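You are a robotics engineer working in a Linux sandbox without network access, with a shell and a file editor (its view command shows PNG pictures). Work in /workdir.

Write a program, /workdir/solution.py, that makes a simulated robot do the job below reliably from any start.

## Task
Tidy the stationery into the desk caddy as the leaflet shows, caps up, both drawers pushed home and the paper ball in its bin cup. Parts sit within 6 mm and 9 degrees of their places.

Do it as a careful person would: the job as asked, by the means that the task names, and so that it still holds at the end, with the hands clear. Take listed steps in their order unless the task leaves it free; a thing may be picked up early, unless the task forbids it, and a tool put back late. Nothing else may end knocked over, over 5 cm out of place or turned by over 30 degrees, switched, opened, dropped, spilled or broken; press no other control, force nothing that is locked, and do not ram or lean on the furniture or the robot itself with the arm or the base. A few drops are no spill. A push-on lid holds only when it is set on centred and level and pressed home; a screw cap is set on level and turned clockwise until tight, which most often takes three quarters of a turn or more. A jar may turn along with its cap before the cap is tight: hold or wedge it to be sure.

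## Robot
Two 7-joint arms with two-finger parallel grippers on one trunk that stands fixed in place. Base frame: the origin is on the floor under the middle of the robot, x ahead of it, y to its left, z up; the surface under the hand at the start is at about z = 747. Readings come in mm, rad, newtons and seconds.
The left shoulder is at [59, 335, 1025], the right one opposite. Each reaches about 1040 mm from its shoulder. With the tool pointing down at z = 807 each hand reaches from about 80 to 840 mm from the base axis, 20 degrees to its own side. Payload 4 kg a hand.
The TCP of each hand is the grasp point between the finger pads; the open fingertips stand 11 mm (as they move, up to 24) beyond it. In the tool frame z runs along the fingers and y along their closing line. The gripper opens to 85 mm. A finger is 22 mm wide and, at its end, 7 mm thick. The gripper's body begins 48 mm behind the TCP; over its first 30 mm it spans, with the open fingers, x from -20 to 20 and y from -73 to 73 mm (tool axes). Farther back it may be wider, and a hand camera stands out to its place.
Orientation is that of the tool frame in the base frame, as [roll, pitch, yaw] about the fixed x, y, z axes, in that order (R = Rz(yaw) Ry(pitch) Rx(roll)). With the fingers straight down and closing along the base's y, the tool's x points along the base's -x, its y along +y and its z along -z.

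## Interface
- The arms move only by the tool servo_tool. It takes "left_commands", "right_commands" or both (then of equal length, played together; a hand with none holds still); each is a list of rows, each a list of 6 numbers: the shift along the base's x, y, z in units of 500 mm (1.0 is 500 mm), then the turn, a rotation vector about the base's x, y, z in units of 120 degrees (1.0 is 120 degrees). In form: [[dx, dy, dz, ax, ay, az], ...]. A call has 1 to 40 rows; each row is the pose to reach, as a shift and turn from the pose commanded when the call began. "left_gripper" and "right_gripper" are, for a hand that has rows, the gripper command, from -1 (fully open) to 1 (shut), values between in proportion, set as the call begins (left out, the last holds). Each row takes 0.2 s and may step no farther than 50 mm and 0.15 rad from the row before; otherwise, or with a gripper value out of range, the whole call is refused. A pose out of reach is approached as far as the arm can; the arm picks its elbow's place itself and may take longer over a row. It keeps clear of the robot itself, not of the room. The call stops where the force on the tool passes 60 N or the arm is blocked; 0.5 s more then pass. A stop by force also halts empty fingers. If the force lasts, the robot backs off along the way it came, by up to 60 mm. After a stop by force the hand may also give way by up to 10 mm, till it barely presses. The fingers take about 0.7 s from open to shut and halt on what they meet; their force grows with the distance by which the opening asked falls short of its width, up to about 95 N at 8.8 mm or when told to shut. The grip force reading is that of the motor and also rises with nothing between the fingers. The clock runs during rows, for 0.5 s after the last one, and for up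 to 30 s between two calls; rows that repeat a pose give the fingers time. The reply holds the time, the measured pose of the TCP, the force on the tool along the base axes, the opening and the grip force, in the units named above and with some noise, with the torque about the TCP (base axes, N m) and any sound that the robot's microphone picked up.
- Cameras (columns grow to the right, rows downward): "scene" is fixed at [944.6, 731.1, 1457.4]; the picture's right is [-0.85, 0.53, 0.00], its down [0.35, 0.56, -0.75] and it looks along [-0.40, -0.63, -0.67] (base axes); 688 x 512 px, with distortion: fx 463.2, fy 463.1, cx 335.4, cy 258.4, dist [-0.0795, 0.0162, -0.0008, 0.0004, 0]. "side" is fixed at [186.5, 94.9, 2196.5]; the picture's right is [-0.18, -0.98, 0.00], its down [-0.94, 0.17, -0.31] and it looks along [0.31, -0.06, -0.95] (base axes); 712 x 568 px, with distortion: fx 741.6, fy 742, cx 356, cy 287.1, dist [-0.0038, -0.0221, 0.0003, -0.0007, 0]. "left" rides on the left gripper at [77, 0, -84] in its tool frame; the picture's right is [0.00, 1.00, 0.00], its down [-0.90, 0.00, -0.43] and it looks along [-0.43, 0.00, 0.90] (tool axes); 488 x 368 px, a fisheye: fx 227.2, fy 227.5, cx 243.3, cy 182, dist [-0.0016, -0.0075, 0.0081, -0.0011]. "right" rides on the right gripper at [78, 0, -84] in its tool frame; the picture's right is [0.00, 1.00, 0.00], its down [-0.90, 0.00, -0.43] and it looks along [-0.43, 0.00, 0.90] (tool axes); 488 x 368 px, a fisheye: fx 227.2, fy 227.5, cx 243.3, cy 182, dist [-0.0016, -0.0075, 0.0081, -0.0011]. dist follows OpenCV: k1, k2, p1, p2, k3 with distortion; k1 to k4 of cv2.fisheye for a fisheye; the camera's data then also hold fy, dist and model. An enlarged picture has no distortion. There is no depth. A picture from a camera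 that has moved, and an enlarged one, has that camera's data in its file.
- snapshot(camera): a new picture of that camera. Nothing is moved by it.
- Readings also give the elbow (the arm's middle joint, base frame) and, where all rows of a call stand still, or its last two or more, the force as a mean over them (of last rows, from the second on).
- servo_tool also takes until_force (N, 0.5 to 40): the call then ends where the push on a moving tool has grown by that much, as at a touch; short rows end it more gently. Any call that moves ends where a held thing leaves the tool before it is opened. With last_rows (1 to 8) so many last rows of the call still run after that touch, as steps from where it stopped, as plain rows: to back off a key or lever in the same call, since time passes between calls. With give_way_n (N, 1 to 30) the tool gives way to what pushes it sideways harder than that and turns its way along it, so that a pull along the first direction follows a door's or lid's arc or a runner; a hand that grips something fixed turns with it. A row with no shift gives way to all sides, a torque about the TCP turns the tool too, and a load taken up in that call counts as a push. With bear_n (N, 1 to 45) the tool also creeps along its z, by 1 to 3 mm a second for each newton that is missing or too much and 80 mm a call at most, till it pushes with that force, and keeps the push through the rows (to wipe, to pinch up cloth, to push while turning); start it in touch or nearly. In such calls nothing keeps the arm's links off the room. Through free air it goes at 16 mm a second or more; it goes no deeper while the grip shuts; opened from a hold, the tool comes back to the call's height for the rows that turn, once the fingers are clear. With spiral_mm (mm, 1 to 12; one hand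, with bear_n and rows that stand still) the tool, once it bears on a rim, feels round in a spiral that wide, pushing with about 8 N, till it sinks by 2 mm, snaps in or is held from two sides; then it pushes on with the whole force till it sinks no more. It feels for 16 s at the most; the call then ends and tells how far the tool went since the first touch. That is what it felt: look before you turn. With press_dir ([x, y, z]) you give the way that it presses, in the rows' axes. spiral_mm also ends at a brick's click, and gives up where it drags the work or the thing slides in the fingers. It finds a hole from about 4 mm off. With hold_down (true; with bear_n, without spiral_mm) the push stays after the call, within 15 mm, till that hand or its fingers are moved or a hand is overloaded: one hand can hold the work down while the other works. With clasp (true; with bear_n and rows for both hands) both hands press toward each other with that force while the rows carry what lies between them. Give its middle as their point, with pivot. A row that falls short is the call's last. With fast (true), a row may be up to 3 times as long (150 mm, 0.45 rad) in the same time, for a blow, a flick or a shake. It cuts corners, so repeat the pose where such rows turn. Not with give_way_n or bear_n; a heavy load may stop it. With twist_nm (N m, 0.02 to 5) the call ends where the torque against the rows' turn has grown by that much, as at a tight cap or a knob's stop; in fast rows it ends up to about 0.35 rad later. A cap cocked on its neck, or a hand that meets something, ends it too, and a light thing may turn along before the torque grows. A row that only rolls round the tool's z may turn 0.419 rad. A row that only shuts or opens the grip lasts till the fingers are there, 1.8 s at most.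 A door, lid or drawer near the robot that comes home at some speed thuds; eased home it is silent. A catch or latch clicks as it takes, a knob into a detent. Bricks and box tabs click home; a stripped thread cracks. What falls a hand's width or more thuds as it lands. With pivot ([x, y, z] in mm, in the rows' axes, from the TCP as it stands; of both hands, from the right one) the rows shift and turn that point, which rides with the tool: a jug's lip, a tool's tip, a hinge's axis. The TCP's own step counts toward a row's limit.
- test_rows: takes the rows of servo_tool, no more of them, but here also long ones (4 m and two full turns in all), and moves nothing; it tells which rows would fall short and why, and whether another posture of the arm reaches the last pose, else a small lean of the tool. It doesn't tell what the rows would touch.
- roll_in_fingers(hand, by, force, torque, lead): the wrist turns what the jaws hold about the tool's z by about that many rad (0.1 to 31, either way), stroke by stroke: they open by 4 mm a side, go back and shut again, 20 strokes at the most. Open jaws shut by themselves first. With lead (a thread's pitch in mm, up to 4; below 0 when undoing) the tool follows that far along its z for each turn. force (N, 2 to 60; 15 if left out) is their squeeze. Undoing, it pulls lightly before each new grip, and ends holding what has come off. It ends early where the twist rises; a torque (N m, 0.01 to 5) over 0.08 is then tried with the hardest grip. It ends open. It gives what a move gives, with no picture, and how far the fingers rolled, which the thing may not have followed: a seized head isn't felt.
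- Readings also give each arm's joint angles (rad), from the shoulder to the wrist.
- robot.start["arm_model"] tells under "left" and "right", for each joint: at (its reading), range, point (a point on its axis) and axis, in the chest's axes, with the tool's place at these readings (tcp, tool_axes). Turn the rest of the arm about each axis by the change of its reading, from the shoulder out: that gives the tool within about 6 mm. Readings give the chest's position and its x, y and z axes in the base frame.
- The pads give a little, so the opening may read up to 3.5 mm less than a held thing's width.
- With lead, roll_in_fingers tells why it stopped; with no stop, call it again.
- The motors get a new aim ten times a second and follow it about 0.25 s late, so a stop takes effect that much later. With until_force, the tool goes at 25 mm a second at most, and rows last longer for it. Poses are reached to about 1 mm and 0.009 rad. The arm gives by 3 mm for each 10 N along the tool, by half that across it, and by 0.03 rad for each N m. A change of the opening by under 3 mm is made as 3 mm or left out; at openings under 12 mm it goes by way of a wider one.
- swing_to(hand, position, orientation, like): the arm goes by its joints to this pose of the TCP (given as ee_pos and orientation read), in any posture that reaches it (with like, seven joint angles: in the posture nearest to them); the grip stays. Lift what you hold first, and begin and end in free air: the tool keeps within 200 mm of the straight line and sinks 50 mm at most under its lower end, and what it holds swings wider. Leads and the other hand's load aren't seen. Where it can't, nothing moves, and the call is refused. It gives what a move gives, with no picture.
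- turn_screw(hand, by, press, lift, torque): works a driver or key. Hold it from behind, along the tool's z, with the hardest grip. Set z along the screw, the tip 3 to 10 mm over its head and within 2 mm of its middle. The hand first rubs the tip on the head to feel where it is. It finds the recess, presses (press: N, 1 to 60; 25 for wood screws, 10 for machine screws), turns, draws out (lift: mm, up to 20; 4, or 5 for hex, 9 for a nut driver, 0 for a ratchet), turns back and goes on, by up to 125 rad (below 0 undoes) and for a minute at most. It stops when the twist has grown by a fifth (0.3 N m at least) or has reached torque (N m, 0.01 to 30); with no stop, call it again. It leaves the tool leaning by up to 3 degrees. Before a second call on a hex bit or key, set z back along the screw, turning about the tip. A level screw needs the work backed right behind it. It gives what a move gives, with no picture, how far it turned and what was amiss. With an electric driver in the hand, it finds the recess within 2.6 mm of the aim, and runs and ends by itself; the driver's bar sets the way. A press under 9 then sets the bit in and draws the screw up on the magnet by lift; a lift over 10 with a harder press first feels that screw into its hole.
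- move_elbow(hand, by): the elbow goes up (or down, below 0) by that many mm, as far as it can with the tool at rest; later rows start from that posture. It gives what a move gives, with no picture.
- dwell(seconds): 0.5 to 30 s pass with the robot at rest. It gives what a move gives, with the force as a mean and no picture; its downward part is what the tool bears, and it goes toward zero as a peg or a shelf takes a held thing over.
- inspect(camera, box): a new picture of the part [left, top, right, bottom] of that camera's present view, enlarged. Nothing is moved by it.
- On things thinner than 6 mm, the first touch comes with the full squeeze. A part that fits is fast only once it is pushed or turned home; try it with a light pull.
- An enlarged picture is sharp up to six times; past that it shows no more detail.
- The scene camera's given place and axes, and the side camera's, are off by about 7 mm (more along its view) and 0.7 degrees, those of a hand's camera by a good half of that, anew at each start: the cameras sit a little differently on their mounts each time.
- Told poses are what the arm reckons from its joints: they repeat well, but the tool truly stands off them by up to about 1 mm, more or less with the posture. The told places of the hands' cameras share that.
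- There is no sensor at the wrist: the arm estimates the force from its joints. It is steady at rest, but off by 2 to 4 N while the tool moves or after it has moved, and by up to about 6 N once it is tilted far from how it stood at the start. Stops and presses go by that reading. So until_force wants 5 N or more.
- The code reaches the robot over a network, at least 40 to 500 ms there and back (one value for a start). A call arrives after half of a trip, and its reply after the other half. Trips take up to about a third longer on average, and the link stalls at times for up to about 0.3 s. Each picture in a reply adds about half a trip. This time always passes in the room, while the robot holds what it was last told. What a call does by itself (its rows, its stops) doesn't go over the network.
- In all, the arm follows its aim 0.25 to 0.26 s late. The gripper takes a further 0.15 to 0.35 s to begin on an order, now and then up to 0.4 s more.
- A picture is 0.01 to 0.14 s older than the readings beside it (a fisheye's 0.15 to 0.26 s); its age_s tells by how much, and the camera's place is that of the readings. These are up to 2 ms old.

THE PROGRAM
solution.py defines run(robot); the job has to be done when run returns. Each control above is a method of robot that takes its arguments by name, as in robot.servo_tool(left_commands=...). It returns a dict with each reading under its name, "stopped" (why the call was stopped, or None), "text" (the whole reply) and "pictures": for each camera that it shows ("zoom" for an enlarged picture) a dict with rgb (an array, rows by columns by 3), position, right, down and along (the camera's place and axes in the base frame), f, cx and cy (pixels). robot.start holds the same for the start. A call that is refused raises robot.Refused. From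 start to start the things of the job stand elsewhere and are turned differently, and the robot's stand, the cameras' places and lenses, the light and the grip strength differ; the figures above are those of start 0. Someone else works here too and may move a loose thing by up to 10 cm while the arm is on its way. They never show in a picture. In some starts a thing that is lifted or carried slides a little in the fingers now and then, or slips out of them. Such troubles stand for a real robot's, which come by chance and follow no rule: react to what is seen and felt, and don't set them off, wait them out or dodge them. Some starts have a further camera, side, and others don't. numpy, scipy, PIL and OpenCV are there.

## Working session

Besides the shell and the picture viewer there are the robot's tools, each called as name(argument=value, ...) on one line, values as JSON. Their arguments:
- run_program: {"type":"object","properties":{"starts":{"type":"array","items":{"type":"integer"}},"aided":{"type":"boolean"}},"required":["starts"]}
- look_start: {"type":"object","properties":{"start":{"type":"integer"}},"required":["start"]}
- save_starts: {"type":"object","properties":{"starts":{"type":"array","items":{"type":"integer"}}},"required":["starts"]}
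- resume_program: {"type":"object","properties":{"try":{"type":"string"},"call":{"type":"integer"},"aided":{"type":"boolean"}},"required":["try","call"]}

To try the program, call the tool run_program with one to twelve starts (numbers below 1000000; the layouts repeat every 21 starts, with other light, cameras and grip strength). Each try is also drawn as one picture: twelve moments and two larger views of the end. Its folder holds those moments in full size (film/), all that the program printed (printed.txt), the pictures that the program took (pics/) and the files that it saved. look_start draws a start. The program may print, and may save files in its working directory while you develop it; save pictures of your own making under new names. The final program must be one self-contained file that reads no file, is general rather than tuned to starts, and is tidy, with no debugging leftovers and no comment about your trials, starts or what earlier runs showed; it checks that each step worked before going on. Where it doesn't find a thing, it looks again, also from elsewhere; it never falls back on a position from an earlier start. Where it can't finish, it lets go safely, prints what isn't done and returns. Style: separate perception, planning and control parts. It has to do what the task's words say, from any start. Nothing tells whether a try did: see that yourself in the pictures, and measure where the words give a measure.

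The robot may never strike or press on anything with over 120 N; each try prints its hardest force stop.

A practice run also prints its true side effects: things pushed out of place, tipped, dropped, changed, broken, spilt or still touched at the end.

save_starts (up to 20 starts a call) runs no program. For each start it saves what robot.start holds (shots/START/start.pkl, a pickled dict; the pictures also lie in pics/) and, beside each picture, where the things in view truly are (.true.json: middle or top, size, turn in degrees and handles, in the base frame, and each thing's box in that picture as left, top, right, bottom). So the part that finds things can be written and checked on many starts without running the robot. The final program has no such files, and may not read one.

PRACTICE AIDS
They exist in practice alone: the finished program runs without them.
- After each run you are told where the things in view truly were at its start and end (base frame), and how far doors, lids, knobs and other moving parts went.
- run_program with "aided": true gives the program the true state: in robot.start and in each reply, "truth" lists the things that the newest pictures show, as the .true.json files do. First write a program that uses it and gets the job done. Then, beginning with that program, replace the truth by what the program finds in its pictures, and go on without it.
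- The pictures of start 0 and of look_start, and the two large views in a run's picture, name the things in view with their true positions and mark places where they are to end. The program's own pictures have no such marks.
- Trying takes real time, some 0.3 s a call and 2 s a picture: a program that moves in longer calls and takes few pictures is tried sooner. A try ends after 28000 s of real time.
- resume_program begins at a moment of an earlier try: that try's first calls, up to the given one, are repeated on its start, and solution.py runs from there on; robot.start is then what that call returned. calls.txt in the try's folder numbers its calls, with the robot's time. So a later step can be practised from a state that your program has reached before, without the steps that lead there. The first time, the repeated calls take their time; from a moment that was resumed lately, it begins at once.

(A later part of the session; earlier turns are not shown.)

```bash
cd /workdir && ls -la . src dev && wc -l src/*
```

```text
.:
total 56
drwxr-xr-x  9 agent agent  4096 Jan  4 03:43 .
drwxr-xr-x 22 root  root   4096 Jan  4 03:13 ..
drwxr-xr-x  2 agent agent  4096 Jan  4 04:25 dev
drwxr-xr-x  2 agent agent  4096 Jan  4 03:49 my
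drwxr-xr-x  2 agent agent  4096 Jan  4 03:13 pics
drwxr-xr-x 33 agent agent  4096 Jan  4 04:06 runs
drwxr-xr-x 42 agent agent  4096 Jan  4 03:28 shots
-rw-r--r--  1 agent agent 14986 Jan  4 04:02 solution.py
drwxr-xr-x  2 agent agent  4096 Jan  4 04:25 src
drwxr-xr-x  3 agent agent  4096 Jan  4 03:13 start0

dev:
total 68
drwxr-xr-x 2 agent agent 4096 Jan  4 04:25 .
drwxr-xr-x 9 agent agent 4096 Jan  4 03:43 ..
-rw-r--r-- 1 agent agent 2783 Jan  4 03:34 base.py
-rw-r--r-- 1 agent agent 2978 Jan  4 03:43 kit.py
-rw-r--r-- 1 agent agent 2828 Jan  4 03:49 lib.py
-rw-r--r-- 1 agent agent 2828 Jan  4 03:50 m_caddy.py
-rw-r--r-- 1 agent agent 4003 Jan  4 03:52 m_parts.py
-rw-r--r-- 1 agent agent 1228 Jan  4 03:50 m_rect.py
-rw-r--r-- 1 agent agent 1391 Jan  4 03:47 rect.py
-rw-r--r-- 1 agent agent  898 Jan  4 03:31 sheet.py
-rw-r--r-- 1 agent agent 1952 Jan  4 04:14 sv.py
-rw-r--r-- 1 agent agent 1815 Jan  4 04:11 t_col.py
-rw-r--r-- 1 agent agent  366 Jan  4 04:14 t_leaf.py
-rw-r--r-- 1 agent agent 1533 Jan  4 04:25 t_plan.py
-rw-r--r-- 1 agent agent 1919 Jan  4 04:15 t_search.py
-rw-r--r-- 1 agent agent  761 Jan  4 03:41 tr.py
-rw-r--r-- 1 agent agent 1743 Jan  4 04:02 x_survey.py

src:
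total 100
drwxr-xr-x 2 agent agent  4096 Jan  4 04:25 .
drwxr-xr-x 9 agent agent  4096 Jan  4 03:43 ..
-rw-r--r-- 1 agent agent   268 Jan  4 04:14 00_head.py
-rw-r--r-- 1 agent agent  6701 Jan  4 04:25 10_geometry.py
-rw-r--r-- 1 agent agent  5988 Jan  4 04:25 20_shape.py
-rw-r--r-- 1 agent agent 12924 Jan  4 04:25 22_kit.py
-rw-r--r-- 1 agent agent 15023 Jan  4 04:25 30_fit.py
-rw-r--r-- 1 agent agent  7227 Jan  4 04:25 32_search.py
-rw-r--r-- 1 agent agent  8739 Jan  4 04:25 40_arm.py
-rw-r--r-- 1 agent agent  4759 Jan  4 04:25 42_grips.py
-rw-r--r-- 1 agent agent 11982 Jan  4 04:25 44_plan.py
    9 src/00_head.py
  151 src/10_geometry.py
  117 src/20_shape.py
  293 src/22_kit.py
  281 src/30_fit.py
  131 src/32_search.py
  148 src/40_arm.py
   77 src/42_grips.py
  218 src/44_plan.py
 1425 total
```

```bash
cd /workdir && cat src/00_head.py src/10_geometry.py src/20_shape.py
```

```text
"""Tidies the stationery into the desk caddy as its leaflet shows."""
import itertools
from dataclasses import dataclass, field
from functools import cached_property

import cv2
import numpy as np
from scipy import ndimage
from scipy.spatial.transform import Rotation
# ======================================================================================
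# Geometry
# ======================================================================================

EX, EY, EZ = np.eye(3)


def unit(v):
    v = np.asarray(v, float)
    return v / np.maximum(np.linalg.norm(v, axis=-1, keepdims=True), 1e-12)


def turn(axis, angle):
    """Rotation matrices about a unit axis, one for each angle."""
    k = np.array([[0, -axis[2], axis[1]], [axis[2], 0, -axis[0]], [-axis[1], axis[0], 0]], float)
    angle = np.asarray(angle, float)[..., None, None]
    return np.eye(3) + np.sin(angle) * k + (1 - np.cos(angle)) * (k @ k)


def frame(rotation=None, position=(0, 0, 0)):
    """4 x 4 poses from rotations and positions."""
    rotation = np.eye(3) if rotation is None else np.asarray(rotation, float)
    position = np.asarray(position, float)
    pose = np.zeros(np.broadcast_shapes(rotation.shape[:-2], position.shape[:-1]) + (4, 4))
    pose[..., :3, :3], pose[..., :3, 3], pose[..., 3, 3] = rotation, position, 1
    return pose


def inverse(pose):
    back = np.swapaxes(pose[..., :3, :3], -1, -2)
    return frame(back, -(back @ pose[..., :3, 3, None])[..., 0])


def apply(pose, points):
    """Points (n, 3) carried by poses (..., 4, 4)."""
    return np.asarray(points, float) @ np.swapaxes(pose[..., :3, :3], -1, -2) + pose[..., None, :3, 3]


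def shifted(pose, shift):
    out = np.array(pose, float)
    out[..., :3, 3] += shift
    return out


def nudged(pose, step):
    """The pose shifted by step[:3] and turned about its own origin by the rotation vector step[3:]."""
    return frame(Rotation.from_rotvec(step[3:]).as_matrix() @ pose[:3, :3], pose[:3, 3] + step[:3])


def step_between(start, end):
    """The step that `nudged` needs to take one pose to another."""
    spin = Rotation.from_matrix(end[:3, :3] @ start[:3, :3].T).as_rotvec()
    return np.r_[end[:3, 3] - start[:3, 3], spin]


def gap(start, end):
    """Distance (mm) and angle (degrees) between two poses."""
    step = step_between(start, end)
    return np.linalg.norm(step[:3]), np.degrees(np.linalg.norm(step[3:]))


def aligning(own, wanted):
    """The shortest rotation that turns one direction into another."""
    return Rotation.align_vectors([wanted], [own])[0].as_matrix()


def grid(*ranges):
    """All combinations of the given coordinates, as rows."""
    return np.stack(np.meshgrid(*ranges, indexing="ij"), -1).reshape(-1, len(ranges)).astype(float)


class Solids:
    """Boxes and upright cylinders, each in a frame of its own."""

    def __init__(self, poses=(), halves=(), rounds=()):
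        self.poses = np.reshape(poses, (-1, 4, 4))
        self.halves = np.reshape(halves, (-1, 3))
        self.rounds = np.array(rounds, bool)

    def __add__(self, other):
        return Solids(np.r_[self.poses, other.poses], np.r_[self.halves, other.halves],
                      np.r_[self.rounds, other.rounds])

    def placed(self, pose, scale=1.0, grow=0.0):
        own = frame(self.poses[:, :3, :3], self.poses[:, :3, 3] * scale)
        return Solids(pose @ own, np.maximum(self.halves * scale + grow, 0.01), self.rounds)

    def spans(self, starts, ends):
        """Where the ways from starts to ends enter and leave each solid, as shares of the way."""
        back = inverse(self.poses)
        start = apply(back, starts)
        way = apply(back, ends) - start + 1e-9
        half = self.halves[:, None]
        faces = (-half - start) / way, (half - start) / way
        enter, leave = np.minimum(*faces).max(-1), np.maximum(*faces).min(-1)
        a = np.sum(way[..., :2] ** 2, -1)
        b = np.sum(way[..., :2] * start[..., :2], -1)
        square = b * b - a * (np.sum(start[..., :2] ** 2, -1) - half[..., 0] ** 2)
        root = np.sign(square) * np.sqrt(np.abs(square))
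        round_ = self.rounds[:, None]
        return (np.where(round_, np.maximum(enter, (-b - root) / a), enter),
                np.where(round_, np.minimum(leave, (-b + root) / a), leave))

    def hides(self, points, eye):
        """Which points have a solid between themselves and the eye."""
        enter, leave = self.spans(points, eye[None])
        return (np.maximum(enter, 0) < np.minimum(leave, 1)).any(0)

    def bounds(self):
        """The lowest and the highest corner of the box round all solids."""
        axes = self.poses[:, :3, :3]
        boxed = np.sum(np.abs(axes) * self.halves[:, None], -1)
        rounded = np.linalg.norm(axes[..., :2], axis=-1) * self.halves[:, :1] + np.abs(axes[..., 2]) * self.halves[:, 2:]
        extent = np.where(self.rounds[:, None], rounded, boxed)
        return np.min(self.poses[:, :3, 3] - extent, 0), np.max(self.poses[:, :3, 3] + extent, 0)

    def clearance(self, balls, most=30.0):
        """How far balls (..., 4) stay from the nearest solid; anything past `most` counts as that."""
        flat = np.reshape(balls, (-1, 4))
        nearest = np.full(len(flat), float(most))
        x, y, z, radius = np.ascontiguousarray(flat.T)
        reach = radius + most
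        lows, highs = (x - reach, y - reach, z - reach), (x + reach, y + reach, z + reach)
        least, greatest = np.min(lows, 1, initial=np.inf), np.max(highs, 1, initial=-np.inf)
        extents = np.sum(np.abs(self.poses[:, :3, :3]) * self.halves[:, None], -1)
        low, high = self.poses[:, :3, 3] - extents, self.poses[:, :3, 3] + extents
        for i in np.flatnonzero(np.all((high > least) & (low < greatest), 1)):
            near = np.flatnonzero((lows[2] < high[i, 2]) & (lows[1] < high[i, 1]) & (highs[1] > low[i, 1]))
            near = near[(lows[0][near] < high[i, 0]) & (highs[0][near] > low[i, 0])]
            local = (flat[near, :3] - self.poses[i, :3, 3]) @ self.poses[i, :3, :3]
            u, v, w = (np.abs(local) - self.halves[i]).T
            if self.rounds[i]:
                u, v = np.hypot(local[:, 0], local[:, 1]) - self.halves[i, 0], -np.inf
            outside = np.sqrt(np.maximum(u, 0) ** 2 + np.maximum(v, 0) ** 2 + np.maximum(w, 0) ** 2)
            inside = np.minimum(np.maximum(np.maximum(u, v), w), 0)
            nearest[near] = np.minimum(nearest[near], outside + inside - radius[near])
        return nearest.reshape(np.shape(balls)[:-1])


def block(low, high, round_=False):
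    """One solid between two corners."""
    return Solids(frame(None, np.add(low, high) / 2), np.subtract(high, low) / 2, [round_])


def as_balls(points, radius=0.0):
    return np.concatenate([points, np.broadcast_to(radius, np.shape(points)[:-1])[..., None]], -1)


def carried(poses, balls):
    """Balls (..., n, 4) carried by poses (..., 4, 4)."""
    return as_balls(apply(poses, balls[..., :3]), balls[..., 3])
# ======================================================================================
# The caddy and its parts (mm, at nominal size; the whole kit shares one measured scale)
# ======================================================================================

class Shape:
    """A thing as solids, with points along its edges and coloured patches on its faces.

    An edge point holds its place, the edge's direction, the normals of the two faces that meet
    there and the radius that rounds it. The outline of a round thing has no face normals.
    """

    def __init__(self, spacing=3.0, slack=0.45):
        self.spacing, self.slack = spacing, slack
        self.solids = Solids()
        self.edges = np.zeros((0, 13))
        self.patches = np.zeros((0, 6))
        self.colours = np.zeros(0, str)

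    @cached_property
    def centre(self):
        return np.mean(self.solids.bounds(), 0)

    @cached_property
    def skin(self):
        """Points spread over the solids, to tell what the thing would touch."""
        low, high = self.solids.bounds()
        points = grid(*(np.linspace(a, b, 2 * int((b - a) / 22) + 3) for a, b in zip(low, high)))
        return points[np.abs(self.solids.clearance(as_balls(points)) + 1) < 3]

    def _edge(self, points, along, first, second, radius):
        columns = np.broadcast_arrays(points, along, first, second)
        self.edges = np.r_[self.edges, np.c_[np.hstack(columns), np.full(len(points), radius)]]

    def _spread(self, length, spacing=None):
        count = max(2, int(round(length / (spacing or self.spacing))))
        return (np.arange(count)[:, None] + 0.5) / count

    def _patch(self, points, normals, colour):
        if colour:
            self.patches = np.r_[self.patches, np.hstack(np.broadcast_arrays(points, normals))]
            self.colours = np.r_[self.colours, [colour] * len(points)]

    def line(self, start, end, first, second, radius=0.0):
        way = np.subtract(end, start)
        self._edge(start + self._spread(np.linalg.norm(way)) * way, unit(way), first, second, radius)

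    def ring(self, centre, radius, face, side, fillet=0.0):
        """A circle round the z axis between a flat face (+1 up, -1 down, 0 none) and a wall (+1 outer, -1 inner)."""
        angle = 2 * np.pi * self._spread(max(2 * np.pi * radius, 20 * self.spacing))
        out = np.cos(angle) * EX + np.sin(angle) * EY
        self._edge(np.array(centre) + radius * out, np.cross(EZ, out),
                   face * EZ if face else side * out, side * out if side else face * EZ, fillet)

    def rim(self, low, high, face, side=-1):
        """A rectangle on the face with that normal, round an opening (side -1) or a raised field (side +1)."""
        low, high = np.array(low, float), np.array(high, float)
        u, v = np.flatnonzero(face == 0)
        for along, across in ((u, v), (v, u)):
            for sign, level in ((-1, low), (1, high)):
                start, end = low.copy(), high.copy()
                start[across] = end[across] = level[across]
                self.line(start, end, face, side * sign * np.eye(3)[across])

    def field(self, low, high, face, colour):
        """Coloured patches over a rectangle."""
        size = np.subtract(high, low)
        steps = [self._spread(length, 2.5 * self.spacing)[:, 0] if length else [0] for length in size]
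        self._patch(low + grid(*steps) * size, face, colour)

    def sleeve(self, centre, radius, bottom, top, colour):
        """Coloured patches round a cylinder."""
        angle = 2 * np.pi * self._spread(2 * np.pi * radius, 2 * self.spacing)
        out = np.cos(angle) * EX + np.sin(angle) * EY
        for z in bottom + self._spread(top - bottom, 2.5 * self.spacing)[:, 0] * (top - bottom):
            self._patch(np.r_[centre, z] + radius * out, out, colour)

    def solid(self, low, high, round_=False):
        self.solids += block(low, high, round_)

    def post(self, centre, radius, bottom, top):
        self.solid(np.r_[np.subtract(centre, radius), bottom], np.r_[np.add(centre, radius), top], True)

    def disc(self, centre, radius, face, colour):
        """Coloured patches on a circle that faces up (+1) or down (-1)."""
        angle = 2 * np.pi * self._spread(10, 1)
        self._patch(centre + radius * (np.cos(angle) * EX + np.sin(angle) * EY), face * EZ, colour)

    def sphere(self, centre, radius, colour):
        self.post(centre[:2], radius, centre[2] - radius, centre[2] + radius)
        height = 2 * self._spread(60, 1) - 1
        angle = 2.4 * np.arange(60)[:, None]
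        out = np.sqrt(1 - height ** 2) * (np.cos(angle) * EX + np.sin(angle) * EY) + height * EZ
        self._edge(centre + 0 * out, out, 0 * EX, 0 * EX, radius)
        self._patch(centre + radius * out, out, colour)

    def box(self, low, high, colour=None, fillet=0.0):
        self.solid(low, high)
        inner = np.array([np.add(low, fillet), np.subtract(high, fillet)], float)
        for along in range(3):
            u, v = (along + 1) % 3, (along + 2) % 3
            for a, b in itertools.product((0, 1), repeat=2):
                ends = inner.copy()
                ends[:, u], ends[:, v] = inner[a, u], inner[b, v]
                self.line(*ends, (2 * a - 1) * np.eye(3)[u], (2 * b - 1) * np.eye(3)[v], fillet)
            for a, level in enumerate((low, high)):
                face = inner.copy()
                face[:, along] = level[along]
                self.field(*face, (2 * a - 1) * np.eye(3)[along], colour)

    def cylinder(self, radius, bottom, top, colour=None, fillet=0.0, centre=(0, 0), ends=(-1, 1)):
        self.post(centre, radius, bottom, top)
        axis = np.r_[centre, bottom + fillet], np.r_[centre, top - fillet]
        self.line(*axis, 0 * EX, 0 * EX, radius)
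        self.line(*axis[::-1], 0 * EX, 0 * EX, radius)
        for face in ends:
            self.ring(axis[face > 0], radius - fillet, face, 1, fillet)
        self.sleeve(centre, radius, bottom, top, colour)
```

```bash
cd /workdir && cat src/22_kit.py
```

```text
CADDY_TOP, TRAY, FLOOR, FRONT = 51.4, 43.9, 5.0, -69.3
CUP, PEG = (132.4, 19.3), (-27.8, -21.0)
POCKETS = {"punch": ((-86.25, 28.05), (-26.9, 66.3)), "memo block": ((-23.87, 28.05), (52.72, 66.3)),
           "stapler": ((-86.25, -7.45), (-61.44, 25.0))}
HOLES = {"correction fluid": ((-73.85, -43.0), 12.23), "paste stick": ((71.0, 47.1), 13.38),
         "orange marker": ((73.9, 0.0), 9.0), "green marker": ((73.9, -44.0), 9.0)}
BAYS = {"grey drawer": -29.73, "black drawer": 29.73}


def caddy_shape():
    """x runs toward the bin cup; the drawers open toward -y."""
    shape, half = Shape(), np.array([89.3, -FRONT])
    shape.solid(np.r_[-half, 0], np.r_[half, TRAY])
    for low, high in ((-half, (-58, half[1])), ((58, FRONT), half), ((-58, 25), (58, half[1])), ((-58, FRONT), (58, -66))):
        shape.solid(np.r_[low, TRAY], np.r_[high, CADDY_TOP])
    for out, along in ((EX, EY), (-EX, EY), (EY, EX), (-EY, EX)):
        side, run = out * np.r_[half, 0], along * np.r_[half - 4, 0]
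        shape.line(side - run, side + run, -EZ, out)
        top = side - 1.2 * out + (CADDY_TOP - 1.2) * EZ
        shape.line(top - run, top + run, EZ, out, 1.2)
    for a, b in itertools.product((-1, 1), repeat=2):
        corner = (half - 4) * (a, b)
        shape.line(np.r_[corner, 4], np.r_[corner, 49], a * EX, b * EY, 4.0)
    for low, high in [*POCKETS.values(), ((-58, -66), (58, 25))]:
        shape.rim(np.r_[low, CADDY_TOP], np.r_[high, CADDY_TOP], EZ)
    shape.rim((-58, -66, TRAY), (58, 25, TRAY), EZ, 1)
    shape.field((-55, -62, TRAY), (55, 20, TRAY), EZ, "dark")
    for x in (-74, 74):
        shape.field((x - 10, -62, CADDY_TOP), (x + 10, 62, CADDY_TOP), EZ, "dark")
    for centre, radius in HOLES.values():
        shape.ring(np.r_[centre, CADDY_TOP], radius, 1, -1)
    for x in BAYS.values():
        shape.rim((x - 28.23, FRONT, 5.3), (x + 28.23, FRONT, 40.75), -EY)
    shape.ring(np.r_[PEG, 56.25], 8.53, 1, 0)
    shape.ring(np.r_[PEG, 53.4], 11.43, 1, 1)
    shape.post(PEG, 10.0, TRAY, 56.25)
    shape.rim((12.5, -48.8, 48.5), (47.0, 6.8, 48.5), EZ)
    shape.ring(np.r_[CUP, 94.3], 41.4, 1, 1, 2.0)
    shape.ring(np.r_[CUP, 1.0], 40.0, -1, 1)
    for spin in turn(EZ, np.radians(np.arange(0, 360, 30))):
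        shape.solids += Solids(frame(spin, np.r_[CUP, 48] + 40.3 * spin[:, 0]), (1.7, 11.3, 48.2), [False])
    return shape


def drawer_shape(colour):
    """The knob points to -y."""
    shape = Shape()
    shape.box((-27.1, -37, 0), (27.1, 53.7, 34), fillet=0.3)
    shape.solids = Solids()
    for low, high in (((-27.1, -37, 0), (27.1, 53.7, 2)), ((-27.1, -37, 0), (27.1, -34.9, 34)),
                      ((-27.1, 51.4, 0), (27.1, 53.7, 34)), ((-27.1, -37, 0), (-24.9, 53.7, 34)),
                      ((24.9, -37, 0), (27.1, 53.7, 34))):
        shape.solid(low, high)
    shape.centre = np.array([0, 8.35, 17])
    shape.rim((-24.9, -35.1, 34), (24.9, 51.3, 34), EZ)
    shape.box((-4.65, -53.5, 8.2), (4.65, -36, 28.6), colour, 1.1)
    for x, z, face in ((27.1, 0, EX), (-27.1, 0, -EX)):
        shape.field((x, -35, 3), (x, 52, 31), face, colour)
    for y, face in ((-37, -EY), (53.7, EY)):
        shape.field((-25, y, 3), (25, y, 31), face, colour)
    for z, face in ((0, -EZ), (2, EZ)):
        shape.field((-24, -34, z), (24, 50, z), face, colour)
    return shape


def punch_shape():
    """The sole is at z = 0, the lever's rod toward +y."""
    shape = Shape()
    shape.box((-49.4, -27.8, 0), (49.4, 27.8, 5), "blue", 1.5)
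    shape.solid((-47, -22, 4), (47, 24, 9))
    shape.box((-50, -22.2, 9), (-45.9, 25.9, 30), None, 1.3)
    shape.box((45.9, -22.2, 9), (50, 25.9, 30), None, 1.3)
    shape.box((-49.3, -27.1, 28.5), (49.3, 21.2, 35), None, 2.0)
    shape.edges = shape.edges[(np.abs(shape.edges[:, 0]) > 31) | (shape.edges[:, 1] < 15) | (shape.edges[:, 2] < 20)]
    shape.field((-47, -25, 35), (47, -6, 35), EZ, "blue")
    shape.line((-31.3, -4.4, 34.6), (31.3, -4.4, 34.6), EZ, EY)
    for side in (-1, 1):
        shape.field((side * 50, -20, 11), (side * 50, 23, 28), side * EX, "blue")
        shape.line((side * 31.3, -4.4, 34.6), (side * 31.3, 19, 34.6), EZ, -side * EX)
        shape.line((-side * 30, 19, 28), (side * 30, 19, 28), 0 * EX, 0 * EX, 1.7)
    shape.solids.halves[-1, 1], shape.solids.poses[-1, 1, 3] = 11.35, -15.75
    shape.solid((-49.3, -4.4, 28.5), (-31.3, 21.2, 35))
    shape.solid((31.3, -4.4, 28.5), (49.3, 21.2, 35))
    shape.solid((-32, 18.3, 27.3), (32, 19.7, 28.7))
    return shape


def stapler_shape():
    """The sole is at z = 0, the hinge toward +x."""
    shape = Shape()
    shape.box((-46.7, -10.35, 0), (46.7, 10.35, 5.8), "red", 1.8)
    shape.box((-46.8, -10.35, 18.3), (46.8, 10.35, 28.4), "red", 3.0)
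    shape.box((23.3, -10.3, 4.5), (46.9, 10.3, 21), None, 1.1)
    shape.box((-43, -7.4, 13), (24, 7.4, 21), None, 0.3)
    for side in (-1, 1):
        for x in (26, 39):
            shape.field((x, side * 10.3, 7), (x + 5, side * 10.3, 17), side * EY, "red hinge")
        shape.field((-42, side * 7.4, 13.5), (20, side * 7.4, 16), side * EY, "steel")
    return shape


def block_shape(half_x, half_y, height, colour):
    shape = Shape()
    shape.box((-half_x, -half_y, 0), (half_x, half_y, height), colour, 0.2)
    return shape


def tape_shape():
    shape = Shape()
    shape.cylinder(23.95, 0, 15.3, "beige", 0.3)
    for face, z in ((-1, 0), (1, 15.3)):
        shape.ring((0, 0, z), 12.16, face, -1)
        shape.disc((0, 0, z), 19, face, "beige")
    return shape


def paste_shape():
    shape = Shape()
    shape.cylinder(12.35, 0, 94, None, 1.3)
    shape.sleeve((0, 0), 12.35, 0, 14, "pink")
    shape.sleeve((0, 0), 12.35, 62, 94, "pink")
    shape.disc((0, 0, 94), 7, 1, "pink")
    shape.disc((0, 0, 0), 7, -1, "pink")
    return shape


def fluid_shape():
    shape = Shape(2.0)
    shape.cylinder(11.5, 0, 41, None, 1.5, ends=(-1,))
    shape.cylinder(6.9, 46, 71.2, "pale", 0.7)
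    shape.post((0, 0), 8, 41, 46)
    shape.sleeve((0, 0), 11.5, 37, 41, "pale")
    shape.disc((0, 0, 71.2), 4, 1, "pale")
    return shape


def marker_shape(colour):
    """The cap is the upper part."""
    shape = Shape()
    shape.cylinder(7.95, 0, 82, None, 1.5, ends=(-1,))
    shape.cylinder(8.4, 83, 126.7, None, 2.5, ends=(1,))
    shape.sleeve((0, 0), 7.95, 2, 36, colour)
    shape.sleeve((0, 0), 8.4, 88, 124, colour)
    shape.sleeve((0, 0), 7.95, 81.8, 83.1, "band")
    for z in (80.5, 84.4):
        shape.ring((0, 0, z), 7.95, 0, 1)
    return shape


def ball_shape():
    shape = Shape(slack=1.8)
    shape.sphere(np.array([0, 0, 16.0]), 16.5, "crumpled")
    return shape


ROUND = 24
ANY_SIDE = (EZ, -EZ, EX, -EX, EY, -EY)
ON_END = np.array([-EZ, -EX, EY]).T


@dataclass(eq=False)
class Kind:
    """What is known of a part, and where the leaflet puts it."""
    name: str
    shape: Shape
    seat: np.ndarray = None      # its pose in the caddy
    depth: float = 0.0           # how far it goes into the caddy
    pinches: tuple = ()          # closing axes, each with the box of the part that the pads may bear on
    ups: tuple = (EZ,)           # its axes that can point up while it rests, the usual one first
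    steady: int = 1              # so many of those are fit to set it down on
    turns: int = 1               # so many turns about its z look alike
    squeeze: float = 2.0         # how far under its width the jaws are told to go
    way: np.ndarray = field(default_factory=lambda: EZ)    # out of its seat

    @property
    def twins(self):
        return frame(turn(EZ, np.arange(self.turns) * 2 * np.pi / self.turns))


def leaflet_steps():
    """The parts in the order of the leaflet's steps."""
    whole = ((-200,) * 3, (200,) * 3)
    flat = ((EX, whole), (EY, whole), (EZ, whole))
    across = flat[:1]

    def in_pocket(name, shape, rotation=np.eye(3)):
        low, high = shape.solids.placed(frame(rotation)).bounds()
        seat = frame(rotation, np.r_[np.mean(POCKETS[name], 0) - (low + high)[:2] / 2, FLOOR - low[2]])
        return name, shape, seat, CADDY_TOP - FLOOR

    def in_hole(name, shape):
        return name, shape, frame(None, np.r_[HOLES[name][0], FLOOR]), CADDY_TOP - FLOOR

    def drawer(name, colour):
        front = ((-30, -60, 0), (30, -34, 40))
        return Kind(name, drawer_shape(colour), frame(None, (BAYS[name], FRONT + 37, 5.9)), 90.7,
                    ((EX, whole), (EY, front)), ANY_SIDE, 4, way=-EY)

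    def marker(colour):
        return Kind(*in_hole(colour + " marker", marker_shape(colour)), across, (EY, EZ), 1, ROUND)

    return [
        [drawer("grey drawer", "pale"), drawer("black drawer", "dark")],
        [Kind("staple box", block_shape(16.3, 26.8, 19.1, "teal"), frame(None, (29.75, -21.0, TRAY)), 4.6,
              flat, ANY_SIDE, 6, 2, 1.5),
         Kind("tape", tape_shape(), frame(None, np.r_[PEG, TRAY]), 12.4, across, (EZ, EY), 1, ROUND)],
        [Kind(*in_pocket("punch", punch_shape(), ON_END), flat[1:], ANY_SIDE, 4, squeeze=3.0),
         Kind(*in_pocket("memo block", block_shape(36.3, 17.2, 72.8, "yellow")), flat, ANY_SIDE, 6, 2, 2.5),
         Kind(*in_hole("paste stick", paste_shape()), across, (EZ, EY), 2, ROUND)],
        [Kind(*in_hole("correction fluid", fluid_shape()), across, (EZ, EY), 2, ROUND),
         Kind(*in_pocket("stapler", stapler_shape(), ON_END), flat[1:], (EZ, EY, -EY, -EX, -EZ), 4, squeeze=2.5)],
        [Kind("paper ball", ball_shape(), frame(None, np.r_[CUP, 4.0]), 92.3,
              ((EX, ((-20, -4, 12), (20, 4, 20))),), (EZ,), 1, ROUND, 4.0),
         marker("orange"), marker("green")]]


class Unknown:
    """A pose and a size that fits to the pictures may change."""

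    def __init__(self, pose=None, scale=1.0):
        self.pose = np.eye(4) if pose is None else np.array(pose)
        self.scale = scale


class Thing(Unknown):
    """The caddy or one of the parts, as the robot believes it to be."""

    def __init__(self, kind, pose=None, scale=1.0):
        super().__init__(pose, scale)
        self.kind, self.shape = kind, kind.shape
        self.known = pose is not None
        self.seated = False

    def solids(self, grow=0.0):
        return self.shape.solids.placed(self.pose, self.scale, grow)

    @property
    def middle(self):
        return apply(self.pose, [self.shape.centre * self.scale])[0]

    @property
    def radius(self):
        low, high = self.shape.solids.bounds()
        return np.linalg.norm(high - low) / 2 * self.scale

    def resting(self, up, yaws):
        """Its poses with that axis up and its middle over the origin of a level top, at each of the yaws."""
        tipped = frame(aligning(up, EZ))
        bottom = self.shape.solids.placed(tipped, self.scale).bounds()[0][2]
        middle = apply(tipped, [self.shape.centre * self.scale])[0]
        return frame(turn(EZ, yaws)) @ shifted(tipped, -np.r_[middle[:2], bottom])

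    def skin(self, pose):
        return carried(pose, as_balls(self.shape.skin * self.scale, 1.0))


class Desk:
    """All that the robot believes about the desk."""

    def __init__(self):
        self.level = 750.0
        self.caddy = Thing(Kind("caddy", caddy_shape()))
        self.steps = [[Thing(kind) for kind in step] for step in leaflet_steps()]
        self.parts = [part for step in self.steps for part in step]
        self.leaflet = Solids()
        self.unseen = block((640, -1500, 0), (2000, 1500, self.level + 300)) + block(
            (200, -1500, 0), (2000, 1500, self.level + 120))
        self.ground = np.zeros((0, 2))     # points that are known to lie over the desk's top

    def solids(self, *without, grow=0.0):
        things = [thing for thing in [self.caddy, *self.parts] if thing.known and thing not in without]
        return sum((thing.solids(grow) for thing in things), self.leaflet)

    def obstacles(self, *without):
        return self.solids(*without) + self.unseen

    def seat(self, part, out=0.0):
        """Where the part belongs, or so far out of there."""
        kind, scale = part.kind, self.caddy.scale
        return self.caddy.pose @ frame(kind.seat[:3, :3], kind.seat[:3, 3] * scale + out * kind.way)

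    def way(self, part):
        return self.caddy.pose[:3, :3] @ part.kind.way

    def fence(self):
        """Keeps the hands over the part of the desk where the things lie; the room beyond isn't known."""
        things = [thing for thing in [self.caddy, *self.parts] if thing.known]
        self.ground = np.r_[self.ground, [thing.middle[:2] for thing in things]]
        low, high, top = self.ground.min(0), self.ground.max(0), self.level + 420
        far = max(high[0] + 130, self.caddy.middle[0] + 290, 930)
        self.unseen = (block((far, -1500, 0), (2000, 1500, top)) + block((-500, -1500, 0), (170, 1500, top - 200))
                       + block((0, -1500, 0), (2000, min(low[1] - 210, -560), top))
                       + block((0, max(high[1] + 300, 620), 0), (2000, 1500, top)))
```

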